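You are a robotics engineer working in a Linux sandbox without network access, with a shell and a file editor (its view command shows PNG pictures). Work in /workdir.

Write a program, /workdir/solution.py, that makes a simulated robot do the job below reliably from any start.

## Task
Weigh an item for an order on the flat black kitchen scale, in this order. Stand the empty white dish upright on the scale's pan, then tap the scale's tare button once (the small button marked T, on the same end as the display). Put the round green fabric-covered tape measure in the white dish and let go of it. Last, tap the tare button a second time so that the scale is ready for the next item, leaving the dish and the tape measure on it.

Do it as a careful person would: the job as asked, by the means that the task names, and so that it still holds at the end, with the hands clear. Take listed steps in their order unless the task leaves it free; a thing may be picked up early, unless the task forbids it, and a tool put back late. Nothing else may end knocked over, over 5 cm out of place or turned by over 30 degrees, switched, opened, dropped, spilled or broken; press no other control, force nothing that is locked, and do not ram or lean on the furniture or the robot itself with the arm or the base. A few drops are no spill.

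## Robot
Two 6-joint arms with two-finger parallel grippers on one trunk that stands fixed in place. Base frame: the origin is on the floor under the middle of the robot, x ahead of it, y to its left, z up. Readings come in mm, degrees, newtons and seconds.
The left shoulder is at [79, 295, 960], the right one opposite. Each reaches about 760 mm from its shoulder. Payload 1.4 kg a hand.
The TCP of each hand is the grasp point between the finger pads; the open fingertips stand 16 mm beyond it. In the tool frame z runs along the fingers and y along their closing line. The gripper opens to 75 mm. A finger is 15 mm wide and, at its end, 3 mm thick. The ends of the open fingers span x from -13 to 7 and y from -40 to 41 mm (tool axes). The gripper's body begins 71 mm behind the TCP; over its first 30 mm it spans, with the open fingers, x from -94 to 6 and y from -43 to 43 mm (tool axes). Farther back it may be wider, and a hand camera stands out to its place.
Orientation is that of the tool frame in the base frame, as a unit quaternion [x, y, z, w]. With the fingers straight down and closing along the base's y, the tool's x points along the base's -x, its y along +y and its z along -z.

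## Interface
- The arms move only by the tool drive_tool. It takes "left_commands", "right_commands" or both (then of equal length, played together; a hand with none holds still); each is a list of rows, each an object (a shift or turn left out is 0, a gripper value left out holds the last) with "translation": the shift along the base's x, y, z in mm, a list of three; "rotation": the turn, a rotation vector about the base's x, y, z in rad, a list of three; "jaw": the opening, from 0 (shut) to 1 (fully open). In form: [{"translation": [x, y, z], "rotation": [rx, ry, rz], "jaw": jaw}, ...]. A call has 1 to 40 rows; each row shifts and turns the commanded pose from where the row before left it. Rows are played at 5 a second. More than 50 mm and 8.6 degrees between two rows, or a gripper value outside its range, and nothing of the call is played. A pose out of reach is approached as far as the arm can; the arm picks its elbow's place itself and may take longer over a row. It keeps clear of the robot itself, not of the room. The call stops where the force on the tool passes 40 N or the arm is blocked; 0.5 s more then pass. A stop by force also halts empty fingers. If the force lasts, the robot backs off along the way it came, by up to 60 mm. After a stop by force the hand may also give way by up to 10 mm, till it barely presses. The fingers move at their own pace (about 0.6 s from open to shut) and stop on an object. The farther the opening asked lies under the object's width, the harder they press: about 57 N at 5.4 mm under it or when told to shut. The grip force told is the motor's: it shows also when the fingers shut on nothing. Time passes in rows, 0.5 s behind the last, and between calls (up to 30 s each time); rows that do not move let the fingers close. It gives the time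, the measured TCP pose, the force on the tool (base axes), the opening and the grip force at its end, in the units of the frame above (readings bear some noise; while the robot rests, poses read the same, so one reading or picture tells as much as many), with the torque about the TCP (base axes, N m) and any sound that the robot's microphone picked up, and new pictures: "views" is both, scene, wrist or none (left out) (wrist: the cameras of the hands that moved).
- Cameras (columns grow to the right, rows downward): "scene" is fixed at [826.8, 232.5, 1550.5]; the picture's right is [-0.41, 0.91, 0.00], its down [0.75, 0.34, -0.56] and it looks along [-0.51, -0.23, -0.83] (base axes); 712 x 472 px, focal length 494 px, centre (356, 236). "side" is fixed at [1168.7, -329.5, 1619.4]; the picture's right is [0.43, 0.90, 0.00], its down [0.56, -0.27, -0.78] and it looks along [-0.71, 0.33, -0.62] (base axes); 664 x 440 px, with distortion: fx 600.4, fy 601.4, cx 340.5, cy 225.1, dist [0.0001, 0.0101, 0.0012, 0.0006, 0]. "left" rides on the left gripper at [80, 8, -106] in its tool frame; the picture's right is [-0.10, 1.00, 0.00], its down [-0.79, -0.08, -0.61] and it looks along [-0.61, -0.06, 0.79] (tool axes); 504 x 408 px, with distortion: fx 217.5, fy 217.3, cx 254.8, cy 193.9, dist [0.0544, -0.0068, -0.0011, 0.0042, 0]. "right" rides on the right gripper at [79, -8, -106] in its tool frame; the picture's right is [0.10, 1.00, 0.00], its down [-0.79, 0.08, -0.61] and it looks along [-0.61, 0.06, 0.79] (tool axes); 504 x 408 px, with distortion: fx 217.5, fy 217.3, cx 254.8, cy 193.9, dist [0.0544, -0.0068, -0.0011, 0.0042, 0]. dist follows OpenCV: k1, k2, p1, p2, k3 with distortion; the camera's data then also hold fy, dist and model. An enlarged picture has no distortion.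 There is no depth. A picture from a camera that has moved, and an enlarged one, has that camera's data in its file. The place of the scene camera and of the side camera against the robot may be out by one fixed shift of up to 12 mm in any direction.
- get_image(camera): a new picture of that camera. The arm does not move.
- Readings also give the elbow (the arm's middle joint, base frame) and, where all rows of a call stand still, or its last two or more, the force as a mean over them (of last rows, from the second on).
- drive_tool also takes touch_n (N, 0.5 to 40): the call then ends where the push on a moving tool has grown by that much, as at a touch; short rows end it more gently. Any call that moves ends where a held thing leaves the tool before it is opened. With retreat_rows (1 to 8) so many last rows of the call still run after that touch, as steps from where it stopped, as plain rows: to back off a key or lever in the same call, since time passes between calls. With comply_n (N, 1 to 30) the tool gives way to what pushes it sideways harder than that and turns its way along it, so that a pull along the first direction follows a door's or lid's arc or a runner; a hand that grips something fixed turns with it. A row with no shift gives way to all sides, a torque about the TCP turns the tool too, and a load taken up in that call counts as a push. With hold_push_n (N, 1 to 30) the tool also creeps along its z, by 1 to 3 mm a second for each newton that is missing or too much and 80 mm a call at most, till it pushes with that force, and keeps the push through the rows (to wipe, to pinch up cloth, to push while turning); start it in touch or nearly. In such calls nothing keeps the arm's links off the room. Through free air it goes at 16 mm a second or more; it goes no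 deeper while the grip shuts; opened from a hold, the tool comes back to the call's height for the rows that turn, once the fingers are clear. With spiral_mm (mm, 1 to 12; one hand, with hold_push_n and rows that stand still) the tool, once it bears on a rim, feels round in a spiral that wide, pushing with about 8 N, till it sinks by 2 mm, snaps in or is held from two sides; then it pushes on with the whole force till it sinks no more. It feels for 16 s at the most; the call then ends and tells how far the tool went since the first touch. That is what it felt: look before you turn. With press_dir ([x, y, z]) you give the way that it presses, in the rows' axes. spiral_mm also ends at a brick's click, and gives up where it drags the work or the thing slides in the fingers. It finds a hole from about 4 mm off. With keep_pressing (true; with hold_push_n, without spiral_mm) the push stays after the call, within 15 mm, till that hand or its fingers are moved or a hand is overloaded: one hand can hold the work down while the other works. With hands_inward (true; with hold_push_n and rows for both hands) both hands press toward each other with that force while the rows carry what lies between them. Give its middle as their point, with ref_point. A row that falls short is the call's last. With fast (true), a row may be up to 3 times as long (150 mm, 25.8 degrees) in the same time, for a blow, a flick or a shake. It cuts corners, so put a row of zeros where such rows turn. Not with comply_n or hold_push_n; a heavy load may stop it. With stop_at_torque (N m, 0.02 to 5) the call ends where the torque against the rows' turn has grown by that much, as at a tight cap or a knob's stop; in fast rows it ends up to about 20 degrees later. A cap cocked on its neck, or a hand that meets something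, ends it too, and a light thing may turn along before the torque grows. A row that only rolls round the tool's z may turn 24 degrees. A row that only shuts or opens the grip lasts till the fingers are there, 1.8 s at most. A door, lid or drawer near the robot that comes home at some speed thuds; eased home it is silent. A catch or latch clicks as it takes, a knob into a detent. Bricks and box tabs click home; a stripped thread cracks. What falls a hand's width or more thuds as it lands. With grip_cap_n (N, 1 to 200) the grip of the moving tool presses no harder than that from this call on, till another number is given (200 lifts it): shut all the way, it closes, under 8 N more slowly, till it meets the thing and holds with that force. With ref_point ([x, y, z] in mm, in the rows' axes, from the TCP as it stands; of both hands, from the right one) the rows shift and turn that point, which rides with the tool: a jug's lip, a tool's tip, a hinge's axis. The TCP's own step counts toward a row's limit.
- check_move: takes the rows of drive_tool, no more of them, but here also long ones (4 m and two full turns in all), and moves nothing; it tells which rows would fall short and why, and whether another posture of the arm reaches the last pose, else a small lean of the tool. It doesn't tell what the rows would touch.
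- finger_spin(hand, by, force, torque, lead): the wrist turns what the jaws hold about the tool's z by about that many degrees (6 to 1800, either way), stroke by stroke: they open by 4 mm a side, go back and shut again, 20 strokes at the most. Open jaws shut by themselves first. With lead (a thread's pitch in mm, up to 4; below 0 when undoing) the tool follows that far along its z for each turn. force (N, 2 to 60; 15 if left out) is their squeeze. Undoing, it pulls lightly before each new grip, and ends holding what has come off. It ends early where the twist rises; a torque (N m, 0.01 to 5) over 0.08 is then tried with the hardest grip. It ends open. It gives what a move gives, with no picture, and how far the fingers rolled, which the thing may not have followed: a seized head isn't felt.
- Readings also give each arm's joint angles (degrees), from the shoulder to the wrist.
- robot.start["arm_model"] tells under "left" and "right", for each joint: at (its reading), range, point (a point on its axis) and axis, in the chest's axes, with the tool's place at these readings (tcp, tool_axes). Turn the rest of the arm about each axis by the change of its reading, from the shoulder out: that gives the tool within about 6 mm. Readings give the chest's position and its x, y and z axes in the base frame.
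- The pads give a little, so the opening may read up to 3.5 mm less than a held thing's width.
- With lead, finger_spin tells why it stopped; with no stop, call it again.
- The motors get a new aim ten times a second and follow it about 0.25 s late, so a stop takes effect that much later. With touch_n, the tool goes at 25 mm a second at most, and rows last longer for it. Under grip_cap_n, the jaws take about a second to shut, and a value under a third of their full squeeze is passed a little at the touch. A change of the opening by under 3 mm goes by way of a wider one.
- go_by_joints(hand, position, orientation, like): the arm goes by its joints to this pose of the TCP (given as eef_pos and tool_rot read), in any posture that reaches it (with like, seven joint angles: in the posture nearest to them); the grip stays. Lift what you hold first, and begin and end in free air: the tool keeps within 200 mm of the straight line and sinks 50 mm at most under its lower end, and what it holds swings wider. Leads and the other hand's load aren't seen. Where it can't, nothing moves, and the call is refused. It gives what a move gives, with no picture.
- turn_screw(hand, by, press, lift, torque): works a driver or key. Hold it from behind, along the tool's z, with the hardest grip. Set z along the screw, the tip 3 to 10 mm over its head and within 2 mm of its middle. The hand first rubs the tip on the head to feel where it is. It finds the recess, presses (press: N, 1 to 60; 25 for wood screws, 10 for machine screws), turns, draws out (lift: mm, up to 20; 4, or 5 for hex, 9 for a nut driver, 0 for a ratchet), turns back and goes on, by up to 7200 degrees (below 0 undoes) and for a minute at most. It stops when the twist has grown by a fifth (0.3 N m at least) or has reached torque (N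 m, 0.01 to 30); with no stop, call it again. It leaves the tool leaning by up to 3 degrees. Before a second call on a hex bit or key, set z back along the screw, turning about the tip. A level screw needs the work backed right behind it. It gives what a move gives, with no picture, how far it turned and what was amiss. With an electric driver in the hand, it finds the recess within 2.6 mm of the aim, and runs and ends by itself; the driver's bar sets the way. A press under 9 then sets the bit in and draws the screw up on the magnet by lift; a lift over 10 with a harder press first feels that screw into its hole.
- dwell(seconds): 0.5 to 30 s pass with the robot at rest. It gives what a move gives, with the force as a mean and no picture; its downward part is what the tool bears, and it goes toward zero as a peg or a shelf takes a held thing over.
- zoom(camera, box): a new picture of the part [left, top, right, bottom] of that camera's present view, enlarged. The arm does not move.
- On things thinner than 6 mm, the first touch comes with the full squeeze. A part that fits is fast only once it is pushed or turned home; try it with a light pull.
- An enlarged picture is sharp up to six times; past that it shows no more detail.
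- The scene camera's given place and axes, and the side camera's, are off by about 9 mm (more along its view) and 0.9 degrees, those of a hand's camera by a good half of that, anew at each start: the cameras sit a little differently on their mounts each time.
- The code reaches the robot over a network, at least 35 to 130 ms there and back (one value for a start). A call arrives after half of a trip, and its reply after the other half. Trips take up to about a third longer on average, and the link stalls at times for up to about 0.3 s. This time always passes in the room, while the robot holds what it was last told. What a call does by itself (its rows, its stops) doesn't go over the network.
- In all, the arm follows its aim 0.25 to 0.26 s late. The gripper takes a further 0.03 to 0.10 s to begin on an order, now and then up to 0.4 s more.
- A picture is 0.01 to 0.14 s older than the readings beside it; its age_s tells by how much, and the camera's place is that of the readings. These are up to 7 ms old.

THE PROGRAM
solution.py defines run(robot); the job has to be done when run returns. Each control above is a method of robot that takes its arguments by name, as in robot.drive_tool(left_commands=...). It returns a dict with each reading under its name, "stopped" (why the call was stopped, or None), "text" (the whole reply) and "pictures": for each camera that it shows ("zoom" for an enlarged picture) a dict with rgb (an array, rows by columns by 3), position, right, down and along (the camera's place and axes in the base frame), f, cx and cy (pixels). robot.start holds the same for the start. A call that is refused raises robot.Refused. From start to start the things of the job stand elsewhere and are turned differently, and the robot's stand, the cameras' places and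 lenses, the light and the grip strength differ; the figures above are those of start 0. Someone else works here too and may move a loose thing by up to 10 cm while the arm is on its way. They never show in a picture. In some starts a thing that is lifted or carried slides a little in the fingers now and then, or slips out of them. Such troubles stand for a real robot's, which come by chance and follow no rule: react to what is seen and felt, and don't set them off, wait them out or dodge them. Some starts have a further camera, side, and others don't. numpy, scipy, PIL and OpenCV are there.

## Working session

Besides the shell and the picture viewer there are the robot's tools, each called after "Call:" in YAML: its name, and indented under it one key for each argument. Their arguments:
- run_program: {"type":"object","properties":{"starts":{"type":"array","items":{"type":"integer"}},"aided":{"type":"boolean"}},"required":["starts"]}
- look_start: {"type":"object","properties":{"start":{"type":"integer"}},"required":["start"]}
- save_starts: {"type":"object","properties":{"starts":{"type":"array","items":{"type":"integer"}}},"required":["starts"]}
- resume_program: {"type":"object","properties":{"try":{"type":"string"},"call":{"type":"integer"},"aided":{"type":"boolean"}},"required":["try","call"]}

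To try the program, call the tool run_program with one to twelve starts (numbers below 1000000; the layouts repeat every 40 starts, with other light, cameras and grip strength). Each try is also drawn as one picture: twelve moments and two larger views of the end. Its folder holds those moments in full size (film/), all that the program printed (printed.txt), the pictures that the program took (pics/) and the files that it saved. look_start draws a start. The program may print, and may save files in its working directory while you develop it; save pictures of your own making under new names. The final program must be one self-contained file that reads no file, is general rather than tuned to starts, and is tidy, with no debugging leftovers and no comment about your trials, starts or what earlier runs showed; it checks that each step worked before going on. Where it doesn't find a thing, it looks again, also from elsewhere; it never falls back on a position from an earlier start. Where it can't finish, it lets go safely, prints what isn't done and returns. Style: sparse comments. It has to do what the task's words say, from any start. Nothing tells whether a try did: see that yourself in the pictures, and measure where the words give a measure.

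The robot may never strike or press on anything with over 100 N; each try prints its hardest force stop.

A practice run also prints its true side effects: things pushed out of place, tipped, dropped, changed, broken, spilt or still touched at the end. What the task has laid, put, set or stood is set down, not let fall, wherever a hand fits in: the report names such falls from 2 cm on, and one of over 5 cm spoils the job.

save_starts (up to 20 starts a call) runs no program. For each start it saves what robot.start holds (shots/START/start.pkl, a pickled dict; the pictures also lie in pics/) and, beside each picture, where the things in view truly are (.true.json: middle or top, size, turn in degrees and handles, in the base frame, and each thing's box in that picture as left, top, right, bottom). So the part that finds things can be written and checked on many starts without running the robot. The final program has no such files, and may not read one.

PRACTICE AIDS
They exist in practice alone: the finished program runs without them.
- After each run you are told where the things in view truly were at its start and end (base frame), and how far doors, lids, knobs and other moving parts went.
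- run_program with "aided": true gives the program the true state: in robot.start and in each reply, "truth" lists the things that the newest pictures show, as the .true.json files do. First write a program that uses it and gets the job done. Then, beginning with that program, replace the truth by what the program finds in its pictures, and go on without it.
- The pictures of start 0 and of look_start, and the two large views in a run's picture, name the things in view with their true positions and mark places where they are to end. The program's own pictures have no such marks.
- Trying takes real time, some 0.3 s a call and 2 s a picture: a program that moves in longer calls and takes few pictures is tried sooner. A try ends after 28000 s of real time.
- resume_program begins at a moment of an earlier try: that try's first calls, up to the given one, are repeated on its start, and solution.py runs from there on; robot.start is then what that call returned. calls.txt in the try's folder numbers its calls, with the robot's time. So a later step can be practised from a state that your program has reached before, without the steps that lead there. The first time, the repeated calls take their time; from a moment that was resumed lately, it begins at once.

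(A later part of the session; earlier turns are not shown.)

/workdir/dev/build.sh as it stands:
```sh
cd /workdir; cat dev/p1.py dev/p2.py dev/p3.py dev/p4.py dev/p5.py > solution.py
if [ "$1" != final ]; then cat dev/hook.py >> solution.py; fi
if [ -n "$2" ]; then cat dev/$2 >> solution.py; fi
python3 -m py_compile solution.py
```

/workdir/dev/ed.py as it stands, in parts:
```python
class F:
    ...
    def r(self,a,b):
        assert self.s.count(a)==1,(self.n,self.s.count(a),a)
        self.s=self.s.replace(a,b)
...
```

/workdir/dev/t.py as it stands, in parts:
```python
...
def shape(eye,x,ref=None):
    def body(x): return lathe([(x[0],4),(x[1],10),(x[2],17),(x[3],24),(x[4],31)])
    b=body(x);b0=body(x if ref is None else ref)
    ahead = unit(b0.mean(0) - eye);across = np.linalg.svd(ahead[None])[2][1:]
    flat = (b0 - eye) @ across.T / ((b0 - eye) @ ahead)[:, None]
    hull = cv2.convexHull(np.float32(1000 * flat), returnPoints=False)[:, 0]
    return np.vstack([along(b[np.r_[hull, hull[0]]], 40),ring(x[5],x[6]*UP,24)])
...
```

```bash
cd /workdir/dev; cat p4.py p5.py
```

```text
class Scene:
    """What is known of the robot and the table, and the looking that keeps it up to date."""

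    def __init__(self, robot):
        self.robot, self.belief = robot, Belief()
        self.arms = {name: Arm(robot, name, self.belief) for name in ("left", "right")}
        self.lenses = {name: View(picture) for name, picture in robot.start["pictures"].items()}
        self.fixed = [name for name in ("scene", "side") if name in self.lenses]
        self.frames, self.bulk, self.last_view, self.filled = {}, np.zeros((0, 2)), None, False
        self.attach("table", None, Pose(760 * UP), sigmas([0, 0, 10], 0))
        for name in self.fixed:
            self.attach(name, None, self.lenses[name].pose, sigmas(9, 0.7))
        for name, arm in self.arms.items():
            self.attach(name, arm, self.lenses[name].pose, sigmas(4, 0.35))

    def origin(self, parent):
        return Pose() if parent is None else parent.pose if isinstance(parent, Arm) else self.pose(parent)

    def attach(self, name, parent, pose, sigma):
        """Let a frame ride on the room, on another frame or on a hand."""
        self.frames[name] = parent, self.origin(parent).inverse() * pose
        self.belief.reset(name, sigma)

    def pose(self, name):
        parent, offset = self.frames[name]
        return self.origin(parent) * offset.nudged(self.belief[name])

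    def holder(self, name):
        parent, _ = self.frames.get(name, (None, None))
        return parent if isinstance(parent, Arm) else None

    def slipped(self, name):
        arm = self.holder(name)
        return arm is not None and arm.width < {"dish": 0.7, "tape": 1.5 * TAPE_RADIUS}[name]

    @property
    def table(self):
        return self.pose("table").p[2]

    def ground(self, points, margin=0):
        inside = abs(self.pose("scale").inverse()(points)[..., :2]) < np.divide(SCALE_SIZE[:2], 2) + margin
        return self.table + SCALE_SIZE[2] * inside.all(-1)

    def suppose(self, name, pose):
        """Take a thing to be about there, resting on what lies under it."""
        if name == "dish":
            low, high = self.ground(pose.p, -10), self.ground(pose.p, DISH_RADIUS)
            tilt = 0.5 if low == high else 12
            height, sigma = (low + high) / 2, sigmas([15, 15, tilt / 2], [tilt, tilt, 0])
        else:
            height, sigma = {"scale": (pose.p[2], sigmas([15, 15, 0], [0, 0, 3])),
                             "tape": (pose.p[2], sigmas([15, 15, 10], [4, 4, 0])),
                             "vase": (self.table, sigmas([6, 6, 1], 0))}[name]
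        self.attach(name, "table", Pose([*pose.p[:2], height], pose.R), sigma)

    def picture(self, camera, points=None):
        """A new view, enlarged to the given points of the base frame; None if they are out of sight."""
        lens, eye = self.lenses[camera], self.pose(camera)
        if points is None:
            view = View(self.robot.get_image(camera=camera)["pictures"][camera])
        else:
            pixels = lens.pixels(eye.inverse()(points))
            if lens.shows(pixels).mean() < 0.25:
                return None
            low, high = np.clip([pixels.min(0), pixels.max(0)], 0, lens.size)
            half = np.maximum((high - low) / 2, lens.size / 10)
            box = np.clip([(low + high) / 2 - half, (low + high) / 2 + half], 0, lens.size)
            view = View(self.robot.zoom(camera=camera, box=box.ravel().tolist())["pictures"]["zoom"])
        view.pose = eye
        view.cover([(eye.inverse() * arm.pose)(part) for name, arm in self.arms.items()
                    if camera in (name, *self.fixed) for part in hand_parts(arm.width)])
        return view

    def measure(self, view, edges, paint, relative):
        """How well a shape fits the view, and the lesson that the belief can take from it."""
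        expected, spread, slopes = self.belief.expect(relative)
        view.fit, information, agreement = view.match(edges, paint, expected, spread)
        change = view.fit - expected
        plausible = change @ np.linalg.solve(spread, change) < 40 and np.linalg.norm(change[:3]) < 50
        return agreement * plausible, (slopes, spread, change, information)

    def sight(self, camera, name):
        kind, pose, eye = KINDS[name], self.pose(name), self.pose(camera)
        points = pose(kind.edges(pose.inverse()(eye.p))[:, :3])
        margin = 30 * ring(1, 0, 4)[:, :3] @ eye.R.T
        view = self.last_view = self.picture(camera, (points[:, None] + margin).reshape(-1, 3))
        if view is None:
            return 0, None
        if name == "scale" and "dish" in self.frames:
            view.cover([(eye.inverse() * self.pose("dish"))(lathe(DISH_PROFILE))])
        if name in ("dish", "vase"):
            view.open[fabric(view.rgb, view.f[0] / np.linalg.norm(pose.p - eye.p))[..., 0] > 0.2] = 0
        return self.measure(view, kind.edges, kind.paint, lambda: self.pose(camera).inverse() * self.pose(name))

    def accept(self, agreement, lesson, least):
        if agreement >= least:
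            self.belief.learn(*lesson)
        return agreement >= least

    def see(self, camera, name, least=0.5):
        """Look at a thing where it is believed to be and learn from it; False if it isn't there."""
        if not self.accept(*self.sight(camera, name), least):
            return False
        self.last_view.pose = self.pose(camera)
        return True

    def see_fingers(self, arm):
        """Find how the hand's camera sits, from the tips of the open fingers."""
        edges = fingertip_edges(arm.width)
        view = self.picture(arm.name, arm.pose(block((-20, 15), (-55, 55), (0, 25))))
        view.open[:] = 1
        return self.accept(*self.measure(view, lambda eye: edges, shades,
                                         lambda: self.pose(arm.name).inverse() * arm.pose), 0.72)

    def leeway(self, name, far):
        """How much a thing may have been nudged or have slid in the fingers since the last look."""
        slack, place = 8 if far else 1.5, self.pose(name).p
        if self.holder(name):
            return sigmas(slack, 2 * slack)
        if name == "scale":
            return sigmas([slack, slack, 0], [0, 0, slack / 3])
        uneven = far and (name == "tape" or self.ground(place, -30) < self.ground(place, DISH_RADIUS + 30))
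        return sigmas([slack, slack, slack * uneven], [slack * uneven, slack * uneven, 0])

    def follow(self, camera, name):
        if self.slipped(name):
            return False
        for far, least in ((False, 0.46), (True, 0.58)):
            self.belief.loosen(name, self.leeway(name, far))
            if self.see(camera, name, least):
                return True
        return False

    def confirm(self, name, cameras):
        return name in self.frames and any(self.follow(camera, name) for camera in cameras)

    def search(self, name, cameras, within=None):
        kinds = [KINDS[name]] + [KINDS["tape"]] * (name == "dish" and self.filled)
        before = self.pose(name) if name in self.frames else None
        for camera, kind in product(cameras, kinds):
            view, found = self.picture(camera, within), []
            for score, pose in candidates(view, kind, self.table) if view else []:
                self.suppose(name, pose)
                agreement, lesson = self.sight(camera, name)
                if agreement > 0.62 and (name != "dish" or dish_contents(self.last_view)):
                    found.append((score + 2 * agreement, pose, lesson, self.last_view))
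            if found:
                _, pose, lesson, self.last_view = max(found, key=lambda entry: entry[0])
                self.suppose(name, pose)
                self.belief.learn(*lesson)
                return True
        self.frames.pop(name, None)
        if before:
            self.suppose(name, before)
        return False

    def tab_votes(self, camera):
        """Look at the tape measure: for each degree round it, how much speaks for its pull tab being there."""
        if not self.see(camera, "tape"):
            return np.zeros(360)
        view, tape = self.last_view, self.pose("tape")
        view.cover([(view.pose.inverse() * tape)(1.05 * lathe(TAPE_PROFILE))], 0)
        plate = product(np.linspace(TAPE_RADIUS + 5, TAB_REACH - 1, 8), np.linspace(-4.5, 4.5, 8))
        rgb, seen = view.sample(tape(np.stack([ring(r, z * UP, 360)[:, :3] for r, z in plate])))
        return ((teal(rgb) - 0.4) * seen).mean(0)

    def survey(self, cameras, centre):
        """Note where broad coloured things stand round a place, by every camera that sees there."""
        grid = floor_grid([*centre[:2], self.table], (280, 280), 4)
        coloured, bare = False, False
        for camera in cameras:
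            rgb, seen = self.picture(camera).sample(grid)
            if seen.mean() > 0.2:
                colour = np.linalg.norm(tints(rgb, seen)[1], axis=2) > 0.15
                coloured, bare = coloured | seen & colour, bare | seen & ~colour
        broad = cv2.morphologyEx(np.uint8(coloured > bare) * np.ones(grid.shape[:2], np.uint8), cv2.MORPH_OPEN, disc(6))
        self.bulk = grid[broad > 0, :2]

    def clearance(self, pose, body, things):
        """Room that the hand's camera and the given points of the tool keep from what stands about."""
        camera, points = pose(HAND_CAMERA), pose(np.vstack([body, HAND_CAMERA]))
        aside = cdist(camera[:, :2], self.bulk).min(1, initial=999)
        gaps = [camera[:, 2] - self.ground(camera, 10).clip(self.table + 14),
                np.maximum(aside, camera[:, 2] - self.table - 45)]
        for name, profile in things.items():
            if name in self.frames:
                (x, y, z), (radii, heights) = (points - self.pose(name).p).T, np.transpose(profile)
                gaps.append(np.maximum(np.hypot(x, y) - np.interp(z, heights, radii), z - heights[-1]))
        return np.concatenate(gaps).min()

    def reading_width(self, camera):
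        """Width of the text on the scale's display."""
        grid = self.pose("scale")(floor_grid(DISPLAY, np.divide(DISPLAY_SIZE, 2) - [6, 4], 0.5))
        view = self.picture(camera, grid.reshape(-1, 3))
        if view is None:
            return 0
        grey = blur(view.sample(grid)[0].mean(2), 0.7)
        columns = np.flatnonzero((grey < 0.88 * cv2.morphologyEx(grey, cv2.MORPH_CLOSE, disc(5))).sum(0) > 2)
        return 0.5 * np.ptp(columns) if len(columns) else 0


def holding(attitude, grip, point):
    """The tool's pose that brings a point of the tool to a point of the room."""
    return Pose(point - attitude @ np.asarray(grip, float), attitude)


def drawn_back(pose, distance):
    return pose * Pose([0, 0, -distance])


def choose(options, what):
    """Of options (cost, arm, poses, result), the result of the cheapest that its arm can go through."""
    for _, arm, poses, result in sorted(options, key=lambda option: option[0]):
        if arm.can(poses):
            return result
    raise Trouble(f"the {what} is out of reach")


class Job(Scene):
    def __init__(self, robot):
        super().__init__(robot)
        self.taps = self.failures = 0

    @property
    def free_arms(self):
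        return [arm for arm in self.arms.values() if arm not in (self.holder("dish"), self.holder("tape"))]

    def variety(self):
        """A random cost, so that a step that has failed is tried in another way."""
        return RANDOM.uniform(0, 100 * self.failures)

    def park(self, arm, turn=0):
        if arm.pose.p[2] < self.table + 90:
            arm.move(drawn_back(arm.pose, 30), drawn_back(arm.pose, 50) + 30 * UP, pace=15)
        azimuth = -np.sign(arm.points[0, 1]) * turn
        place = np.r_[(arm.points[0] + 280 * heading(azimuth))[:2], self.table + 210]
        if np.linalg.norm(place - arm.pose.p) > 25:
            arm.move(Pose(place, attitude(azimuth, 15)), pace=40, straight=False)

    def get_ready(self):
        for arm in self.arms.values():
            arm.jaw(75)
            for turn in (0, -12, 12, 24, 36):
                self.park(arm, turn)
                if self.see_fingers(arm):
                    break
            else:
                raise Trouble(f"the {arm.name} camera does not show the fingertips")
            self.park(arm)
        self.locate("scale")
        for camera in self.fixed:
            self.see(camera, "scale")

    def locate(self, name):
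        """Make sure of where a thing is, looking for it from further places if need be."""
        if any(self.confirm(name, cameras) or self.search(name, cameras) for cameras in (self.fixed, self.arms)):
            return
        for arm, turn in product(self.free_arms, (45, 20)):
            self.park(arm, turn)
            found = self.search(name, [arm.name, *self.fixed])
            self.park(arm)
            if found:
                return
        raise Trouble(f"the {name} is nowhere to be seen")

    def watch(self, arm, name):
        if not self.follow(arm.name, name):
            raise Trouble(f"the {name} is not where it was")

    def close_in(self, arm, name, goal, within, rounds=4):
        """Bring the hand to a pose that goes by a thing's place, looking again after each move."""
        for _ in range(rounds):
            arm.settle(goal(), within)
            self.watch(arm, name)
            miss = np.linalg.norm(goal().p - arm.pose.p)
            if not within + 0.5 < miss < 5 * within:
                break
        if miss > within + 3:
            raise Trouble(f"the hand does not get to the {name}")

    def let_go(self, name):
        arm = self.holder(name)
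        self.suppose(name, Pose(self.pose(name).p))
        opening = arm.width + (4.5 if name == "tape" else 7 if self.filled else 14)
        arm.jaw(opening)
        if arm.width < opening - 0.4:
            # Fingers that press on the dish from inside would lift it.
            arm.jaw(arm.width - 1.2)

    # The dish

    def dish_on_pan(self):
        dish = self.pose("dish")
        return dish.tilt < 8 and (abs(self.pose("scale").inverse()(dish.p) - PAN) < [35, 35, 6]).all()

    def place_dish(self):
        self.locate("scale")
        if not self.holder("dish"):
            self.locate("dish")
            self.filled = dish_contents(self.last_view) == "tape"
            if self.dish_on_pan():
                return
            self.take_dish()
        self.put_dish(self.holder("dish"))
        if not self.dish_on_pan():
            raise Trouble("the dish does not stand on the pan")

    def take_dish(self):
        def grasp(back, azimuth, lean, roll):
            rim = DISH_HEIGHT * UP - DISH_RADIUS * heading(azimuth)
            return drawn_back(self.pose("dish") * holding(attitude(azimuth, lean, roll), [-2, 0, -1], rim), back)

        dish, pan, options = self.pose("dish").p, self.pose("scale")(PAN), []
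        for arm, turn, extra, roll in product(self.arms.values(), range(-180, 180, 20), (0, 10), (-90, 90)):
            way = arm.facing(dish) + turn, RIM_SLOPE + extra, roll
            poses = [grasp(80, *way), grasp(0, *way)]
            tip = poses[1]([0, 0, 14])
            if tip[2] > self.ground(tip, 25):
                # Over the robot's trunk the hand's camera would lose sight of the dish.
                hidden = max(arm.points[0, 0] + 125 - poses[1](HAND_CAMERA)[:, 0].min(), 0)
                cost = max(arm.distance(dish), arm.distance(pan)) + abs(turn) / 2 + 8 * extra + 8 * hidden
                options.append((cost + self.variety(), arm, poses, (arm, way)))
        arm, way = choose(options, "dish")
        self.belief.loosen("dish", self.leeway("dish", far=True))
        arm.jaw(11 if self.filled else 22)
        arm.move(grasp(80, *way), pace=35, straight=False)
        self.see(arm.name, "scale", 0.6)
        self.watch(arm, "dish")
        self.close_in(arm, "dish", lambda: grasp(30, *way), 3)
        self.close_in(arm, "dish", lambda: grasp(0, *way), 1.5)
        arm.jaw(0)
        self.attach("dish", arm, self.pose("dish"), sigmas(4, 6))
        arm.move(arm.pose + (self.table + SCALE_SIZE[2] + 18 - self.pose("dish").p[2]) * UP, pace=10)

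    def put_dish(self, arm):
        def carrying(foot, spin, lean):
            tilt = rot(np.radians(lean) * heading(arm.facing(foot) - 90))
            dish = Pose(foot + FLOOR_RADIUS * np.radians(lean) * UP, tilt @ yaw(spin))
            return dish * self.pose("dish").inverse() * arm.pose

        def over_pan(height, spin, lean):
            return carrying(self.pose("scale")(PAN + height * UP), spin, lean)

        self.watch(arm, "dish")
        spin, options = bearing(self.pose("dish").R[:, 0]), []
        for turn, lean in product(range(-165, 166, 15), (0, 5, 10, 15, 20)):
            high, low = (over_pan(height, spin + turn, lean) for height in (18, -5))
            poses = [arm.pose.nudged((high - arm.pose) / 2), high, low, drawn_back(high, 50)]
            options.append((abs(turn) + 30 * lean, arm, poses, (spin + turn, lean)))
        way = choose(options, "pan")
        arm.move(over_pan(18, *way))
        self.watch(arm, "dish")
        self.watch(arm, "scale")
        self.close_in(arm, "scale", lambda: over_pan(7, *way), 3)
        arm.settle(over_pan(-1.5, *way), 1.5, 3)
        self.let_go("dish")
        arm.move(drawn_back(arm.pose, 60), pace=10)
        self.see(arm.name, "scale")
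        self.watch(arm, "dish")
        self.park(arm)

    # The tape measure

    def tape_from_dish(self):
        return np.linalg.norm((self.pose("tape").p - self.pose("dish").p)[:2]) if "dish" in self.frames else np.inf

    def place_tape(self):
        if self.holder("tape"):
            self.locate("dish")
        else:
            self.place_dish()
            if self.filled:
                return
            self.locate("tape")
            if self.tape_from_dish() < 18:
                return
            self.take_tape()
        self.put_tape(self.holder("tape"))
        self.place_dish()
        if not self.filled:
            raise Trouble("the tape measure does not lie in the dish")

    def take_tape(self):
        def grasp(back, height, azimuth, lean):
            middle = self.pose("tape").p - back * heading(azimuth) + height * UP
            return holding(attitude(azimuth, lean), [-0.5, 0, 8], middle)

        def plan(arms):
            options, fingers = [], finger_points(71)
            for arm, turn, lean in product(arms, range(-120, 121, 3), (10, 25, 35, 40, 44, 47, 50, 52, 54, 56)):
                way = arm.facing(self.pose("tape").p) + turn, lean
                poses = [grasp(80, 70, *way), grasp(30, 3, *way), grasp(0, 0, *way)]
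                room = min(self.clearance(pose, fingers, OBSTACLES) for pose in poses)
                # A finger must push the tab aside or miss it: on the tab's very end it wedges.
                wedge = np.interp(abs((votes.argmax() - way[0] + 180) % 360 - 180), (108, 120, 138, 150), (0, 1, 1, 0))
                cost = 15 * wedge - min(room, 12) + abs(turn) / 15 + abs(lean - 48) / 10 + arm.distance(poses[2].p) / 50
                if room > -7:
                    options.append((cost, arm, poses, (arm, way)))
            return choose(options, "tape measure")

        tape = self.pose("tape").p
        arm = min(self.arms.values(), key=lambda arm: arm.distance(tape))
        cameras = [*self.fixed, arm.name]
        self.park(arm, min(abs(arm.facing(tape)), 30))
        arm.jaw(71)
        self.see(arm.name, "scale", 0.6)
        votes = sum(self.tab_votes(camera) for camera in cameras)
        if self.search("vase", cameras, floor_grid(tape + 25 * UP, (120, 120), 40).reshape(-1, 3)):
            self.see(arm.name, "vase")
        self.survey(cameras, tape)
        arm, way = plan(self.arms.values())
        arm.jaw(71)
        arm.move(grasp(80, 70, *way), pace=35, straight=False)
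        self.watch(arm, "tape")
        votes += self.tab_votes(arm.name)
        _, way = plan([arm])
        self.close_in(arm, "tape", lambda: grasp(50, 25, *way), 5)
        self.close_in(arm, "tape", lambda: grasp(30, 3, *way), 2.5, 3)
        try:
            self.close_in(arm, "tape", lambda: grasp(0, 0, *way), 1.5, 2)
            arm.jaw(0)
            if abs(arm.width - 2 * TAPE_RADIUS + 1) > 4:
                raise Trouble("the fingers did not close on the tape measure's sides")
        except Trouble:
            arm.jaw(75)
            raise
        self.attach("tape", arm, self.pose("tape"), sigmas(3, 4))
        arm.move(arm.pose + max(self.table + SCALE_SIZE[2] + 30 - self.pose("tape").p[2], 15) * UP, pace=10)

    def put_tape(self, arm):
        def carrying(middle, spin):
            return holding(yaw(spin) @ held, arm.pose.inverse()(self.pose("tape").p), middle)

        def over_dish(height, spin):
            return carrying(self.pose("dish").p + (height + TAPE_HALF) * UP, spin)

        def path(via, turn):
            """Low over the table by way of a point, rising only just before the dish."""
            points = np.vstack([along([tape, via, [*dish[:2], tape[2]]], 16)[:, :3], dish])
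            distances = np.linalg.norm((points - dish)[:, :2], axis=1)
            points[:, 2] = dish[2] + TAPE_HALF + np.interp(distances, (85, 105), (DISH_HEIGHT + 11, 18))
            return [carrying(point, share * turn) for point, share in zip(points, np.linspace(0, 1, 17))]

        self.watch(arm, "tape")
        tape, dish, held = self.pose("tape").p, self.pose("dish").p, arm.pose.R
        body = np.vstack([finger_points(arm.width), arm.pose.inverse()(ring(TAPE_RADIUS + 3, tape, 24)[:, :3])])
        options = []
        for via, turn in product([(tape + dish) / 2, *ring(130, tape, 18)[:, :3]], range(-90, 91, 15)):
            poses = path(via, turn)
            tight = sum(np.exp(-self.clearance(pose, body, OBSTACLES) / 8) for pose in poses)
            cost = 300 * tight + np.linalg.norm(via - tape) + np.linalg.norm(via - dish) + abs(turn)
            options.append((cost, arm, [*poses[::4], over_dish(15, turn), over_dish(60, turn)], (poses, turn)))
        poses, spin = choose(options, "dish")
        arm.move(*poses)
        self.watch(arm, "tape")
        self.watch(arm, "dish")
        self.close_in(arm, "dish", lambda: over_dish(DISH_HEIGHT + 8, spin), 1.5)
        arm.settle(over_dish(RELEASE_HEIGHT, spin), 1.5, 3)
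        self.let_go("tape")
        self.filled = True
        arm.move(arm.pose + 45 * UP, pace=10)
        self.park(arm)

    # The tare button

    def tare(self, count, load):
        def above(height, azimuth, lean):
            return holding(attitude(azimuth, lean), [4.5, 0, 14], self.pose("scale")(BUTTON + height * UP))

        load()
        if self.taps == count:
            return
        button, options = self.pose("scale")(BUTTON), []
        for arm, turn, lean in product(self.arms.values(), (-30, 0, 30), (10, 20, 30, 40)):
            way = arm.facing(button) + turn, lean
            cost = arm.distance(button) + 5 * lean + 2 * abs(turn) + self.variety()
            options.append((cost, arm, [above(80, *way), above(-30, *way)], (arm, way)))
        arm, way = choose(options, "tare button")
        arm.jaw(0)
        arm.move(above(80, *way), pace=35, straight=False)
        self.watch(arm, "scale")
        self.close_in(arm, "scale", lambda: above(25, *way), 4)
        for depth in (9, 15, 22, 30):
            self.close_in(arm, "scale", lambda: above(10, *way), 1.5)
            before, clicks = self.reading_width(arm.name), arm.clicks
            if not (self.confirm("dish", [arm.name, *self.fixed]) and self.dish_on_pan()):
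                raise Trouble("the dish has left the pan")
            try:
                arm.move(above(-depth, *way), above(-depth, *way), above(22, *way), pace=7)
            finally:
                self.taps += arm.clicks > clicks
            self.see(arm.name, "scale")
            if 15 < self.reading_width(arm.name) < before - 6:
                self.taps = count
            if self.taps == count:
                self.park(arm)
                return
        raise Trouble("the tare button does not respond")

    # The whole job

    def resting_height(self, name):
        if name == "dish":
            return self.ground(self.pose(name).p)
        return self.table + SCALE_SIZE[2] + TAPE_HALF + RELEASE_HEIGHT * (self.tape_from_dish() < 75)

    def recover(self, finishing=False):
        for name in ("dish", "tape"):
            arm = self.holder(name)
            if not arm:
                continue
            arm.jaw(0)
            if finishing or not self.follow(arm.name, name):
                if not self.slipped(name):
                    arm.move(arm.pose + (self.resting_height(name) - self.pose(name).p[2]) * UP, pace=8)
                self.let_go(name)
        for arm in self.free_arms:
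            self.park(arm)

    def attempt(self, step, tries):
        for self.failures in range(tries):
            try:
                if self.failures:
                    self.recover()
                step()
                return True
            except (Trouble, self.robot.Refused) as trouble:
                print("Trouble:", trouble)
        return False

    def run(self):
        steps = {"find the fingertips and the scale": self.get_ready,
                 "stand the dish on the pan": self.place_dish,
                 "tare with the empty dish": lambda: self.tare(1, self.place_dish),
                 "put the tape measure in the dish": self.place_tape,
                 "tare a second time": lambda: self.tare(2, self.place_tape),
                 "check that dish and tape measure are still on the scale": self.place_tape}
        for done, step in enumerate(steps.values()):
            if not self.attempt(step, 7):
                self.attempt(lambda: self.recover(finishing=True), 2)
                print("Not done:", "; ".join(list(steps)[done:]))
                return
        print("Done.")


def run(robot):
    Job(robot).run()
```

```bash
cd /workdir/dev; cat hook.py drop.py brief.py; ls ../runs | tail -30
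```

```text
import pickle, time as _time, sys as _sys
np.set_printoptions(precision=1, suppress=True, linewidth=200)
_LOG = []; _CTX = {}; _EXTRA = []
_match, _sight, _run, _move, _accept, _choose, _cand, _rw, _survey = View.match, Job.sight, run, Arm.move, Job.accept, choose, candidates, Job.reading_width, Job.survey
def _f(v): return '[' + ' '.join('%.0f' % x for x in v) + ']'
def _g(v): return '[' + ' '.join('%.1f' % x for x in v) + ']'
def _vd(v): return {k: (x if k != 'pose' else (x.p, x.R)) for k, x in v.__dict__.items()}
def _match2(self, edges, paint, expected, spread, *a, **k):
    r = _match(self, edges, paint, expected, spread, *a, **k)
    d = r[0] - expected
    tag = _CTX.pop('tag', 'fingers')
    print('#%d %s q=%.2f d=%s chi=%.0f' % (len(_LOG), tag, r[2], _f(d * [1, 1, 1, 57, 57, 57]), d @ np.linalg.inv(spread) @ d))
    _LOG.append(dict(tag=tag, phase=_CTX.get('phase'), view=_vd(self), expected=(expected.p, expected.R), spread=spread, pose=(r[0].p, r[0].R), q=r[2], at=self.trace(edges, r[0])[0]))
    return r
def _sight2(self, camera, name):
    _CTX['tag'] = camera + ' ' + name; _CTX['job'] = self; _CTX['name'] = name
    try: return _sight(self, camera, name)
    finally: _CTX.pop('tag', None)
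def _accept2(self, *a):
    r = _accept(self, *a); name = _CTX.pop('name', None)
    if r and name: print('   ->', name, _g(self.pose(name).p), 'tilt %.0f' % self.pose(name).tilt, 'table %.1f' % self.table)
    return r
def _move2(self, *poses, **k):
    try: return _move(self, *poses, **k)
    finally: print('   move', self.name, _f(poses[-1].p), 'err', _g(self.pose.p - poses[-1].p), 'q', _f(np.degrees(self.joints)))
def choose(options, what):
    t = _time.process_time(); r = _choose(options, what); o = [o for o in options if o[3] is r][0]
    z = o[2][-1].R[:, 2]
    print('PLAN', what, o[1].name, 'cost %.1f' % o[0], 'rank', sum(x[0] < o[0] for x in options), 'az %.0f lean %.0f' % (bearing(z), np.degrees(np.arccos(-z[2]))), [np.round(x).tolist() for x in r if isinstance(x, (tuple, float, int))], 't=%.1f' % (_time.process_time() - t))
    return r
def candidates(view, kind, table):
    r = _cand(view, kind, table); print('CAND', kind.map.__name__, ['%.2f %s' % (s, _f(p.p[:2])) for s, p in r])
    _EXTRA.append(dict(kind=kind.map.__name__, view=_vd(view), table=table)); return r
def _rw2(self, *a):
    r = _rw(self, *a); print('DISPLAY', r); return r
def _survey2(self, *a):
    _survey(self, *a); _EXTRA.append(dict(kind='bulk', bulk=self.bulk, tape=self.pose('tape').p))
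View.match, Job.sight, Arm.move, Job.accept, Job.reading_width, Job.survey = _match2, _sight2, _move2, _accept2, _rw2, _survey2
_tv, _li = Job.tab_votes, dish_contents
def _tv2(self, c):
    v = _tv(self, c); print('TAB', c, v.argmax(), '%.2f' % v.max()); return v
def dish_contents(v):
    r = _li(v); print('FILL', {'tape': '+', 'nothing': '0.00', None: '?'}[r]); return r
Job.tab_votes = _tv2
def _phase(name):
    f = getattr(Job, name)
    def g(self, *a, **k):
        _CTX['phase'] = name; print('==', name, 'call', self.robot.n); return f(self, *a, **k)
    setattr(Job, name, g)
for _n in ('take_dish', 'put_dish', 'take_tape', 'put_tape', 'tare', 'recover', 'let_go'): _phase(_n)
class _Robot:
    def __init__(self, robot): self.r = robot; self.start = robot.start; self.Refused = robot.Refused; self.n = 0; self.last = {}; self.texts = set()
    def __getattr__(self, name):
        def call(**k):
            self.n += 1
            r = getattr(self.r, name)(**k)
            extra = [l for l in r['text'].split('\n') if not l.startswith(('left_', 'right_', 'clock', 'chest', 'left joints', 'right joints'))]
            if name == 'drive_tool':
                h = 'left' if 'left_commands' in k else 'right'
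                print(' c%d t=%.0f %s rows=%d w=%.1f g=%.0f F=%s' % (self.n, r['clock'], h, len(k[h + '_commands']), r[h + '_width'], r[h + '_grasp_force'], _f(r[h + '_ft_force'])))
                if extra or r['stopped']: print('NOTE', r['stopped'] or '', extra, r.get('heard'))
            if name == 'check_move': print('   check', str(extra)[:250])
            for t in r.get('truth') or []:
                if any(w in t['name'] for w in ('dish', 'covered tape', 'vase', 'spool')) or t['name'] == 'kitchen scale':
                    v = (_f(t['centre']), t.get('tilt'), t.get('yaw'))
                    if self.last.get(t['name']) != v: print('  TRUE', t['name'].split()[-1], *v)
                    self.last[t['name']] = v
            return r
        return call
def run(robot):
    try: _run(_Robot(robot))
    except Exception:
        import traceback; print('CRASH', traceback.format_exc())
    finally:
        pickle.dump(_LOG, open('log.pkl', 'wb')); pickle.dump(_EXTRA, open('extra.pkl', 'wb'))
        j = _CTX.get('job')
        if j: print(' state', {k: _g(j.belief[k] * (57.3 if 'joints' in k else np.array([1, 1, 1, 57, 57, 57]))) for k in ('left joints', 'right joints', 'left', 'right')})
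        print(' ' * 3000)


_send = Arm.send
_DROP = {}
def _send2(self, rows, **o):
    ph = _CTX.get('phase')
    job = _CTX.get('job')
    if ph in ('put_dish', 'put_tape') and ph not in _DROP and len(rows) > 7 and job.holder(ph[4:]):
        _DROP[ph] = k = int(np.random.default_rng().uniform(0.15, 0.95) * len(rows))
        _send(self, rows[:k]); self.jaw(self.width + 14); self.jaw(0)
        self.aim = self.joints
        raise Trouble('TEST DROP %d/%d' % (k, len(rows)))
    return _send(self, rows, **o)
Arm.send = _send2
# brief.py RUNGLOB [q] : one compact line per run; with q also the weak matches
import sys,glob,re
for d in sorted(glob.glob('/workdir/runs/'+sys.argv[1])):
    out=[d.split('/')[-1]]
    txt=open(d+'/printed.txt').read()
    for l in txt.split('\n'):
        m=re.match(r'#(\d+) (.*) q=([\d.]+) d=(.*) chi=(\d+)',l)
        if m:
            last=m[1]
            if len(sys.argv)>2 and (float(m[3])<.6 or int(m[5])>25) and m[2][0]!='s': out.append('#%s %s %s x%s;'%(m[1],m[2],m[3][1:],m[5]))
        elif l.startswith('==') and 'let_go' not in l and 'recover' not in l: out.append('|'+l.split()[1])
        elif l.startswith('PLAN tape'): out.append(re.sub(r'PLAN .*?(l|r)(?:eft|ight) cost (\S+) rank (\d+) az (\S+) lean (\S+).*',r'(\1 c\2 \4/\5)',l))
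        elif l.startswith('DISPLAY'): out.append('D%.0f'%float(l.split()[1]))
        elif l.startswith('FILL ?'): out.append('F?')
        elif l.startswith('NOTE'): out.append('click' if l.strip().endswith("['heard: click'] click") else l[:140])
        elif l.startswith(('Trouble','Done','Not done')): out.append('**#'+last+' '+l.replace('Trouble: ','').replace('the ','')[:70])
    t=' '.join(out);print(t if len(t)<1100 else t[:900]+' ... '+t[-150:])
    if 'CRASH' in txt: print(txt[txt.index('CRASH'):].split(' state')[0][-600:])
011_start13
011_start14
011_start16
011_start18
011_start2
011_start3
011_start5
011_start6
011_start8
011_start9
012_start14
012_start2
012_start53
012_start59
012_start8
012_start9
013_start47
013_start53
013_start55
013_start59
014_start40
014_start41
014_start42
014_start43
014_start44
014_start45
014_start46
014_start48
014_start49
014_start50
```

```bash
cd /workdir/dev; cat ed.py; python3 - <<'E'
from ed import F
with F('p4.py') as f:
    f.r("""(-55, 55), (0, 25))))
        view.open[:] = 1""","""(-55, 55), (0, 25))))
        if view is None:
            return False
        view.open[:] = 1""")
    f.r("""        coloured, bare = False, False
""","""        coloured = bare = np.zeros(grid.shape[:2], bool)
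""")
    f.r("np.uint8(coloured > bare) * np.ones(grid.shape[:2], np.uint8)","np.uint8(coloured & ~bare)")
with F('p5.py') as f:
    f.r("except (Trouble, self.robot.Refused) as trouble:","except (Trouble, self.robot.Refused, np.linalg.LinAlgError) as trouble:")
E
sh build.sh dev drop.py; awk 'length>118' ../dev/p*.py
```

```text
class F:
    def __init__(self,n): self.n=n; self.s=open(n).read()
    def __enter__(self): return self
    def __exit__(self,t,*a):
        if t is None: open(self.n,'w').write(self.s)
    def r(self,a,b):
        assert self.s.count(a)==1,(self.n,self.s.count(a),a)
        self.s=self.s.replace(a,b)
    def between(self,a,b,new):
        i=self.s.index(a);j=self.s.index(b,i) if b else len(self.s)
        self.s=self.s[:i]+new+self.s[j:]
                wedge = np.interp(abs((votes.argmax() - way[0] + 180) % 360 - 180), (108, 120, 138, 150), (0, 1, 1, 0))
                cost = 15 * wedge - min(room, 12) + abs(turn) / 15 + abs(lean - 48) / 10 + arm.distance(poses[2].p) / 50
```

Call:
run_program:
  starts: [47,51,52,54]

```text
start 47: the program ran to its end; ended at 200 s after 212 calls; force stops 0; side effects: none; picture: runs/015_start47/film.png
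truly, at the start (base frame, mm): glazed bead dish middle [339.0, 95.0, 772.0], turned -11.0 degrees; kitchen scale pan top [550.0, -15.0, 778.0], turned -45.0 degrees; kitchen scale tare button middle [516.0, -128.0, 779.0], slid to -0.0 (shut 0.0, open 2.0); fabric covered tape measure middle [685.0, 167.0, 790.0], turned -105.0 degrees; resin pendant middle [458.0, 324.0, 763.0], turned -15.0 degrees; resin pendant middle [433.0, 366.0, 763.0], turned -40.0 degrees; resin pendant middle [392.0, 390.0, 763.0], turned -65.0 degrees; kitchen scale middle [537.0, -28.0, 769.0], turned -45.0 degrees; tool drawer middle [367.0, 254.0, 641.0], slid to 0.0 (shut 0.0, open 320.0); round nose pliers handle middle [557.0, 304.0, 764.0], turned to -0.0 degrees (shut 0.0, open 13.0); glue tube cap middle [627.0, 120.0, 770.0], turned -4.0 degrees; small glue tube middle [630.0, 158.0, 771.0], turned -4.0 degrees; silver bangle middle [346.0, 467.0, 763.0], turned -45.0 degrees; round nose pliers middle [581.0, 316.0, 764.0], turned -37.0 degrees; long beading needle middle [662.0, 117.0, 826.0], turned -108.0 degrees; long beading needle middle [663.0, 118.0, 826.0], turned -108.0 degrees
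truly, at the end (base frame, mm): glazed bead dish middle [551.0, -14.0, 790.0], turned -24.0 degrees; kitchen scale pan top [550.0, -15.0, 778.0], turned -45.0 degrees; kitchen scale tare button middle [516.0, -128.0, 779.0], slid to -0.0 (shut 0.0, open 2.0); fabric covered tape measure middle [550.0, -14.0, 796.0], turned -145.0 degrees; resin pendant middle [392.0, 390.0, 763.0], turned -65.0 degrees; resin pendant middle [433.0, 366.0, 763.0], turned -40.0 degrees; resin pendant middle [458.0, 324.0, 763.0], turned -15.0 degrees; silver bangle middle [346.0, 467.0, 763.0], turned -45.0 degrees; brass ring middle [279.0, 484.0, 762.0], turned -45.0 degrees; round nose pliers handle middle [557.0, 304.0, 764.0], turned to -0.0 degrees (shut 0.0, open 13.0); spinner switch middle [578.0, 401.0, 802.0], turned to -20.0 degrees (shut -20.0, open 20.0); round nose pliers middle [581.0, 316.0, 764.0], turned -37.0 degrees; measuring jug middle [226.0, 587.0, 832.0], turned 140.0 degrees; tool drawer middle [367.0, 254.0, 641.0], slid to 0.0 (shut 0.0, open 320.0); curing lamp start button middle [544.0, 551.0, 827.0], slid to -0.0 (shut 0.0, open 2.0); clear spinner bowl middle [629.0, 446.0, 822.0], turned -45.0 degrees
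truly, parts that move: kitchen scale tare button slides from 0 (shut) to 2 (open) mm: -0 at the start, -0 to -0 on the way, -0 at the end; tool drawer slides from 0 (shut) to 320 (open) mm: 0 at the start, 0 to 0 on the way, 0 at the end; round nose pliers handle turns from 0 (shut) to 13 (open) degrees: -0 at the start, -0 to -0 on the way, -0 at the end; spinner switch turns from -20 (shut) to 20 (open) degrees: -20 at the start, -20 to -20 on the way, -20 at the end; curing lamp start button slides from 0 (shut) to 2 (open) mm: -0 at the start, -0 to -0 on the way, -0 at the end; tape measure rewind button slides from 0 (shut) to 1 (open) mm: -0 at the start, -0 to -0 on the way, -0 at the end; tape measure pull tab slides from 0 (shut) to 1500 (open) mm: 0 at the start, 0 to 0 on the way, 0 at the end

start 51: the program ran to its end; ended at 186 s after 211 calls; force stops 0; side effects: none; picture: runs/015_start51/film.png
truly, at the start (base frame, mm): glazed bead dish middle [267.0, 141.0, 772.0], turned -99.0 degrees; kitchen scale pan top [479.0, -86.0, 778.0], turned -45.0 degrees; kitchen scale tare button middle [445.0, -199.0, 779.0], slid to -0.0 (shut 0.0, open 2.0); fabric covered tape measure middle [614.0, 96.0, 790.0], turned -105.0 degrees; resin pendant middle [387.0, 254.0, 763.0], turned -15.0 degrees; kitchen scale middle [467.0, -99.0, 769.0], turned -45.0 degrees; resin pendant middle [363.0, 295.0, 763.0], turned -40.0 degrees; resin pendant middle [321.0, 320.0, 763.0], turned -65.0 degrees; round nose pliers handle middle [486.0, 233.0, 764.0], turned to -0.0 degrees (shut 0.0, open 13.0); round nose pliers middle [510.0, 245.0, 764.0], turned -37.0 degrees; small glue tube middle [559.0, 87.0, 771.0], turned -4.0 degrees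; long beading needle middle [593.0, 46.0, 827.0], turned -107.0 degrees; glue tube cap middle [557.0, 49.0, 770.0], turned -4.0 degrees; spinner switch middle [508.0, 330.0, 802.0], turned to -20.0 degrees (shut -20.0, open 20.0); small glue tube middle [575.0, 94.0, 769.0], turned -3.0 degrees; glue tube cap middle [573.0, 57.0, 770.0], turned -3.0 degrees
truly, at the end (base frame, mm): glazed bead dish middle [482.0, -83.0, 790.0], turned -143.0 degrees; kitchen scale pan top [479.0, -86.0, 778.0], turned -45.0 degrees; kitchen scale tare button middle [445.0, -199.0, 779.0], slid to -0.0 (shut 0.0, open 2.0); fabric covered tape measure middle [481.0, -85.0, 796.0], turned -147.0 degrees; resin pendant middle [363.0, 295.0, 763.0], turned -40.0 degrees; resin pendant middle [321.0, 320.0, 763.0], turned -65.0 degrees; resin pendant middle [387.0, 254.0, 763.0], turned -15.0 degrees; spinner switch middle [508.0, 330.0, 802.0], turned to -20.0 degrees (shut -20.0, open 20.0); silver bangle middle [276.0, 396.0, 763.0], turned -45.0 degrees; round nose pliers handle middle [486.0, 233.0, 764.0], turned to -0.0 degrees (shut 0.0, open 13.0); round nose pliers middle [510.0, 245.0, 764.0], turned -37.0 degrees; curing lamp start button middle [473.0, 480.0, 827.0], slid to -0.0 (shut 0.0, open 2.0); brass ring middle [209.0, 414.0, 762.0], turned -45.0 degrees; clear spinner bowl middle [559.0, 375.0, 822.0], turned -45.0 degrees; spinner turntable middle [559.0, 375.0, 801.0], turned to 0.0 degrees (shut 0.0, open 360.0); electric bead spinner middle [549.0, 365.0, 778.0], turned -45.0 degrees
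truly, parts that move: kitchen scale tare button slides from 0 (shut) to 2 (open) mm: -0 at the start, -0 to -0 on the way, -0 at the end; round nose pliers handle turns from 0 (shut) to 13 (open) degrees: -0 at the start, -0 to -0 on the way, -0 at the end; spinner switch turns from -20 (shut) to 20 (open) degrees: -20 at the start, -20 to -20 on the way, -20 at the end; curing lamp start button slides from 0 (shut) to 2 (open) mm: -0 at the start, -0 to -0 on the way, -0 at the end; spinner turntable turns from 0 (shut) to 360 (open) degrees: 0 at the start, 0 to 0 on the way, 0 at the end; tape measure rewind button slides from 0 (shut) to 1 (open) mm: -0 at the start, -0 to -0 on the way, -0 at the end; tape measure pull tab slides from 0 (shut) to 1500 (open) mm: 0 at the start, 0 to 0 on the way, 0 at the end

start 52: the program ran to its end; ended at 215 s after 220 calls; force stops 0; side effects: none; picture: runs/015_start52/film.png
truly, at the start (base frame, mm): glazed bead dish middle [306.0, 203.0, 772.0], turned 87.0 degrees; kitchen scale pan top [479.0, -16.0, 778.0], turned -45.0 degrees; kitchen scale tare button middle [445.0, -128.0, 779.0], slid to -0.0 (shut 0.0, open 2.0); fabric covered tape measure middle [614.0, 167.0, 790.0], turned -105.0 degrees; resin pendant middle [387.0, 324.0, 763.0], turned -15.0 degrees; resin pendant middle [363.0, 366.0, 763.0], turned -40.0 degrees; resin pendant middle [321.0, 390.0, 763.0], turned -65.0 degrees; round nose pliers handle middle [486.0, 303.0, 764.0], turned to -0.0 degrees (shut 0.0, open 13.0); kitchen scale middle [467.0, -28.0, 769.0], turned -45.0 degrees; round nose pliers middle [510.0, 316.0, 764.0], turned -37.0 degrees; spinner switch middle [508.0, 400.0, 802.0], turned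 to -20.0 degrees (shut -20.0, open 20.0); small glue tube middle [559.0, 157.0, 771.0], turned -4.0 degrees; long beading needle middle [592.0, 117.0, 826.0], turned -108.0 degrees; long beading needle middle [593.0, 117.0, 827.0], turned -107.0 degrees; long beading needle middle [596.0, 118.0, 827.0], turned -108.0 degrees; glue tube cap middle [557.0, 120.0, 770.0], turned -4.0 degrees
truly, at the end (base frame, mm): glazed bead dish middle [481.0, -19.0, 790.0], turned 79.0 degrees; kitchen scale pan top [480.0, -16.0, 778.0], turned -45.0 degrees; kitchen scale tare button middle [445.0, -128.0, 779.0], slid to -0.0 (shut 0.0, open 2.0); fabric covered tape measure middle [483.0, -21.0, 796.0], turned -139.0 degrees; resin pendant middle [387.0, 324.0, 763.0], turned -15.0 degrees; resin pendant middle [363.0, 366.0, 763.0], turned -40.0 degrees; resin pendant middle [321.0, 390.0, 763.0], turned -65.0 degrees; round nose pliers handle middle [486.0, 303.0, 764.0], turned to -0.0 degrees (shut 0.0, open 13.0); spinner switch middle [508.0, 400.0, 802.0], turned to -20.0 degrees (shut -20.0, open 20.0); round nose pliers middle [510.0, 316.0, 764.0], turned -37.0 degrees; silver bangle middle [276.0, 467.0, 763.0], turned -45.0 degrees; clear spinner bowl middle [559.0, 445.0, 822.0], turned -45.0 degrees; spinner turntable middle [559.0, 445.0, 801.0], turned to 0.0 degrees (shut 0.0, open 360.0); electric bead spinner middle [549.0, 436.0, 778.0], turned -45.0 degrees; brass ring middle [209.0, 484.0, 762.0], turned -45.0 degrees; curing lamp start button middle [473.0, 551.0, 827.0], slid to -0.0 (shut 0.0, open 2.0)
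truly, parts that move: kitchen scale tare button slides from 0 (shut) to 2 (open) mm: -0 at the start, -0 to -0 on the way, -0 at the end; round nose pliers handle turns from 0 (shut) to 13 (open) degrees: -0 at the start, -0 to -0 on the way, -0 at the end; spinner switch turns from -20 (shut) to 20 (open) degrees: -20 at the start, -20 to -20 on the way, -20 at the end; spinner turntable turns from 0 (shut) to 360 (open) degrees: 0 at the start, 0 to 0 on the way, 0 at the end; curing lamp start button slides from 0 (shut) to 2 (open) mm: -0 at the start, -0 to -0 on the way, -0 at the end; tool drawer slides from 0 (shut) to 320 (open) mm: 0 at the start, 0 to 0 on the way, 0 at the end; tape measure rewind button slides from 0 (shut) to 1 (open) mm: -0 at the start, -0 to -0 on the way, -0 at the end; tape measure pull tab slides from 0 (shut) to 1500 (open) mm: 0 at the start, 0 to 0.2 on the way, 0 at the end

start 54: the program ran to its end; ended at 163 s after 175 calls; force stops 0; side effects: none; picture: runs/015_start54/film.png
truly, at the start (base frame, mm): glazed bead dish middle [334.0, 90.0, 772.0], turned 7.0 degrees; kitchen scale pan top [479.0, -86.0, 778.0], turned -45.0 degrees; kitchen scale tare button middle [445.0, -199.0, 779.0], slid to -0.0 (shut 0.0, open 2.0); fabric covered tape measure middle [614.0, 97.0, 790.0], turned -105.0 degrees; resin pendant middle [387.0, 254.0, 763.0], turned -15.0 degrees; resin pendant middle [363.0, 295.0, 763.0], turned -40.0 degrees; kitchen scale middle [467.0, -99.0, 769.0], turned -45.0 degrees; resin pendant middle [321.0, 320.0, 763.0], turned -65.0 degrees; round nose pliers handle middle [486.0, 233.0, 764.0], turned to -0.0 degrees (shut 0.0, open 13.0); round nose pliers middle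 [510.0, 245.0, 764.0], turned -37.0 degrees; silver bangle middle [276.0, 396.0, 763.0], turned -45.0 degrees; spinner switch middle [507.0, 330.0, 802.0], turned to -20.0 degrees (shut -20.0, open 20.0); brass ring middle [208.0, 414.0, 762.0], turned -45.0 degrees; small glue tube middle [559.0, 87.0, 771.0], turned -4.0 degrees; glue tube cap middle [557.0, 49.0, 770.0], turned -4.0 degrees; long beading needle middle [592.0, 47.0, 826.0], turned -108.0 degrees
truly, at the end (base frame, mm): glazed bead dish middle [459.0, -69.0, 790.0], turned 7.0 degrees; kitchen scale pan top [479.0, -86.0, 778.0], turned -45.0 degrees; kitchen scale tare button middle [445.0, -199.0, 779.0], slid to -0.0 (shut 0.0, open 2.0); fabric covered tape measure middle [458.0, -67.0, 796.0], turned -153.0 degrees; resin pendant middle [363.0, 295.0, 763.0], turned -40.0 degrees; resin pendant middle [321.0, 320.0, 763.0], turned -65.0 degrees; resin pendant middle [387.0, 254.0, 763.0], turned -15.0 degrees; spinner switch middle [507.0, 330.0, 802.0], turned to -20.0 degrees (shut -20.0, open 20.0); silver bangle middle [276.0, 396.0, 763.0], turned -45.0 degrees; round nose pliers handle middle [486.0, 233.0, 764.0], turned to -0.0 degrees (shut 0.0, open 13.0); round nose pliers middle [510.0, 245.0, 764.0], turned -37.0 degrees; curing lamp start button middle [473.0, 480.0, 827.0], slid to -0.0 (shut 0.0, open 2.0); clear spinner bowl middle [558.0, 375.0, 822.0], turned -45.0 degrees; brass ring middle [208.0, 414.0, 762.0], turned -45.0 degrees; spinner turntable middle [558.0, 375.0, 801.0], turned to 0.0 degrees (shut 0.0, open 360.0); electric bead spinner middle [549.0, 365.0, 778.0], turned -45.0 degrees
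truly, parts that move: kitchen scale tare button slides from 0 (shut) to 2 (open) mm: -0 at the start, -0 to -0 on the way, -0 at the end; round nose pliers handle turns from 0 (shut) to 13 (open) degrees: -0 at the start, -0 to -0 on the way, -0 at the end; spinner switch turns from -20 (shut) to 20 (open) degrees: -20 at the start, -20 to -20 on the way, -20 at the end; curing lamp start button slides from 0 (shut) to 2 (open) mm: -0 at the start, -0 to -0 on the way, -0 at the end; spinner turntable turns from 0 (shut) to 360 (open) degrees: 0 at the start, 0 to 0 on the way, 0 at the end; tape measure rewind button slides from 0 (shut) to 1 (open) mm: -0 at the start, -0 to -0 on the way, -0 at the end; tape measure pull tab slides from 0 (shut) to 1500 (open) mm: 0 at the start, 0 to 0 on the way, 0 at the end
```

```bash
cd /workdir/dev; python3 brief.py '015*'
```

```text
015_start47 |take_dish |put_dish **#11 TEST DROP 4/18 |take_dish |put_dish |tare D40 click D29 |take_tape (l c6.4 -54/54) (l c6.4 -54/54) |put_tape **#47 TEST DROP 11/24 |take_tape (l c-1.5 -11/47) (l c-1.5 -11/47) |put_tape |tare D41 click D29 **#77 Done.
015_start51 |take_dish |put_dish **#11 TEST DROP 18/22 |take_dish |put_dish |tare D41 click D29 |take_tape (l c5.2 -53/54) (l c5.2 -56/54) |put_tape **#46 TEST DROP 17/22 |take_tape (l c-1.6 -35/47) (l c-1.6 -35/47) |put_tape |tare D42 click D30 **#75 Done.
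015_start52 |take_dish **#10 dish is not where it was |take_dish |put_dish **#20 TEST DROP 16/24 |take_dish |put_dish |tare D41 click D29 |take_tape (l c5.0 -55/54) (l c4.8 -55/54) |put_tape **#54 TEST DROP 6/20 |take_tape (l c-2.5 -12/47) (l c-2.5 -12/47) |put_tape |tare D41 click D29 **#85 Done.
015_start54 |take_dish |put_dish **#12 TEST DROP 14/16 |tare D40 click D30 |take_tape (l c4.9 -53/54) (l c4.8 -53/54) |put_tape **#37 TEST DROP 14/18 |take_tape (l c0.1 -66/47) (l c0.2 -66/50) |put_tape |tare D42 click D30 **#66 Done.
```

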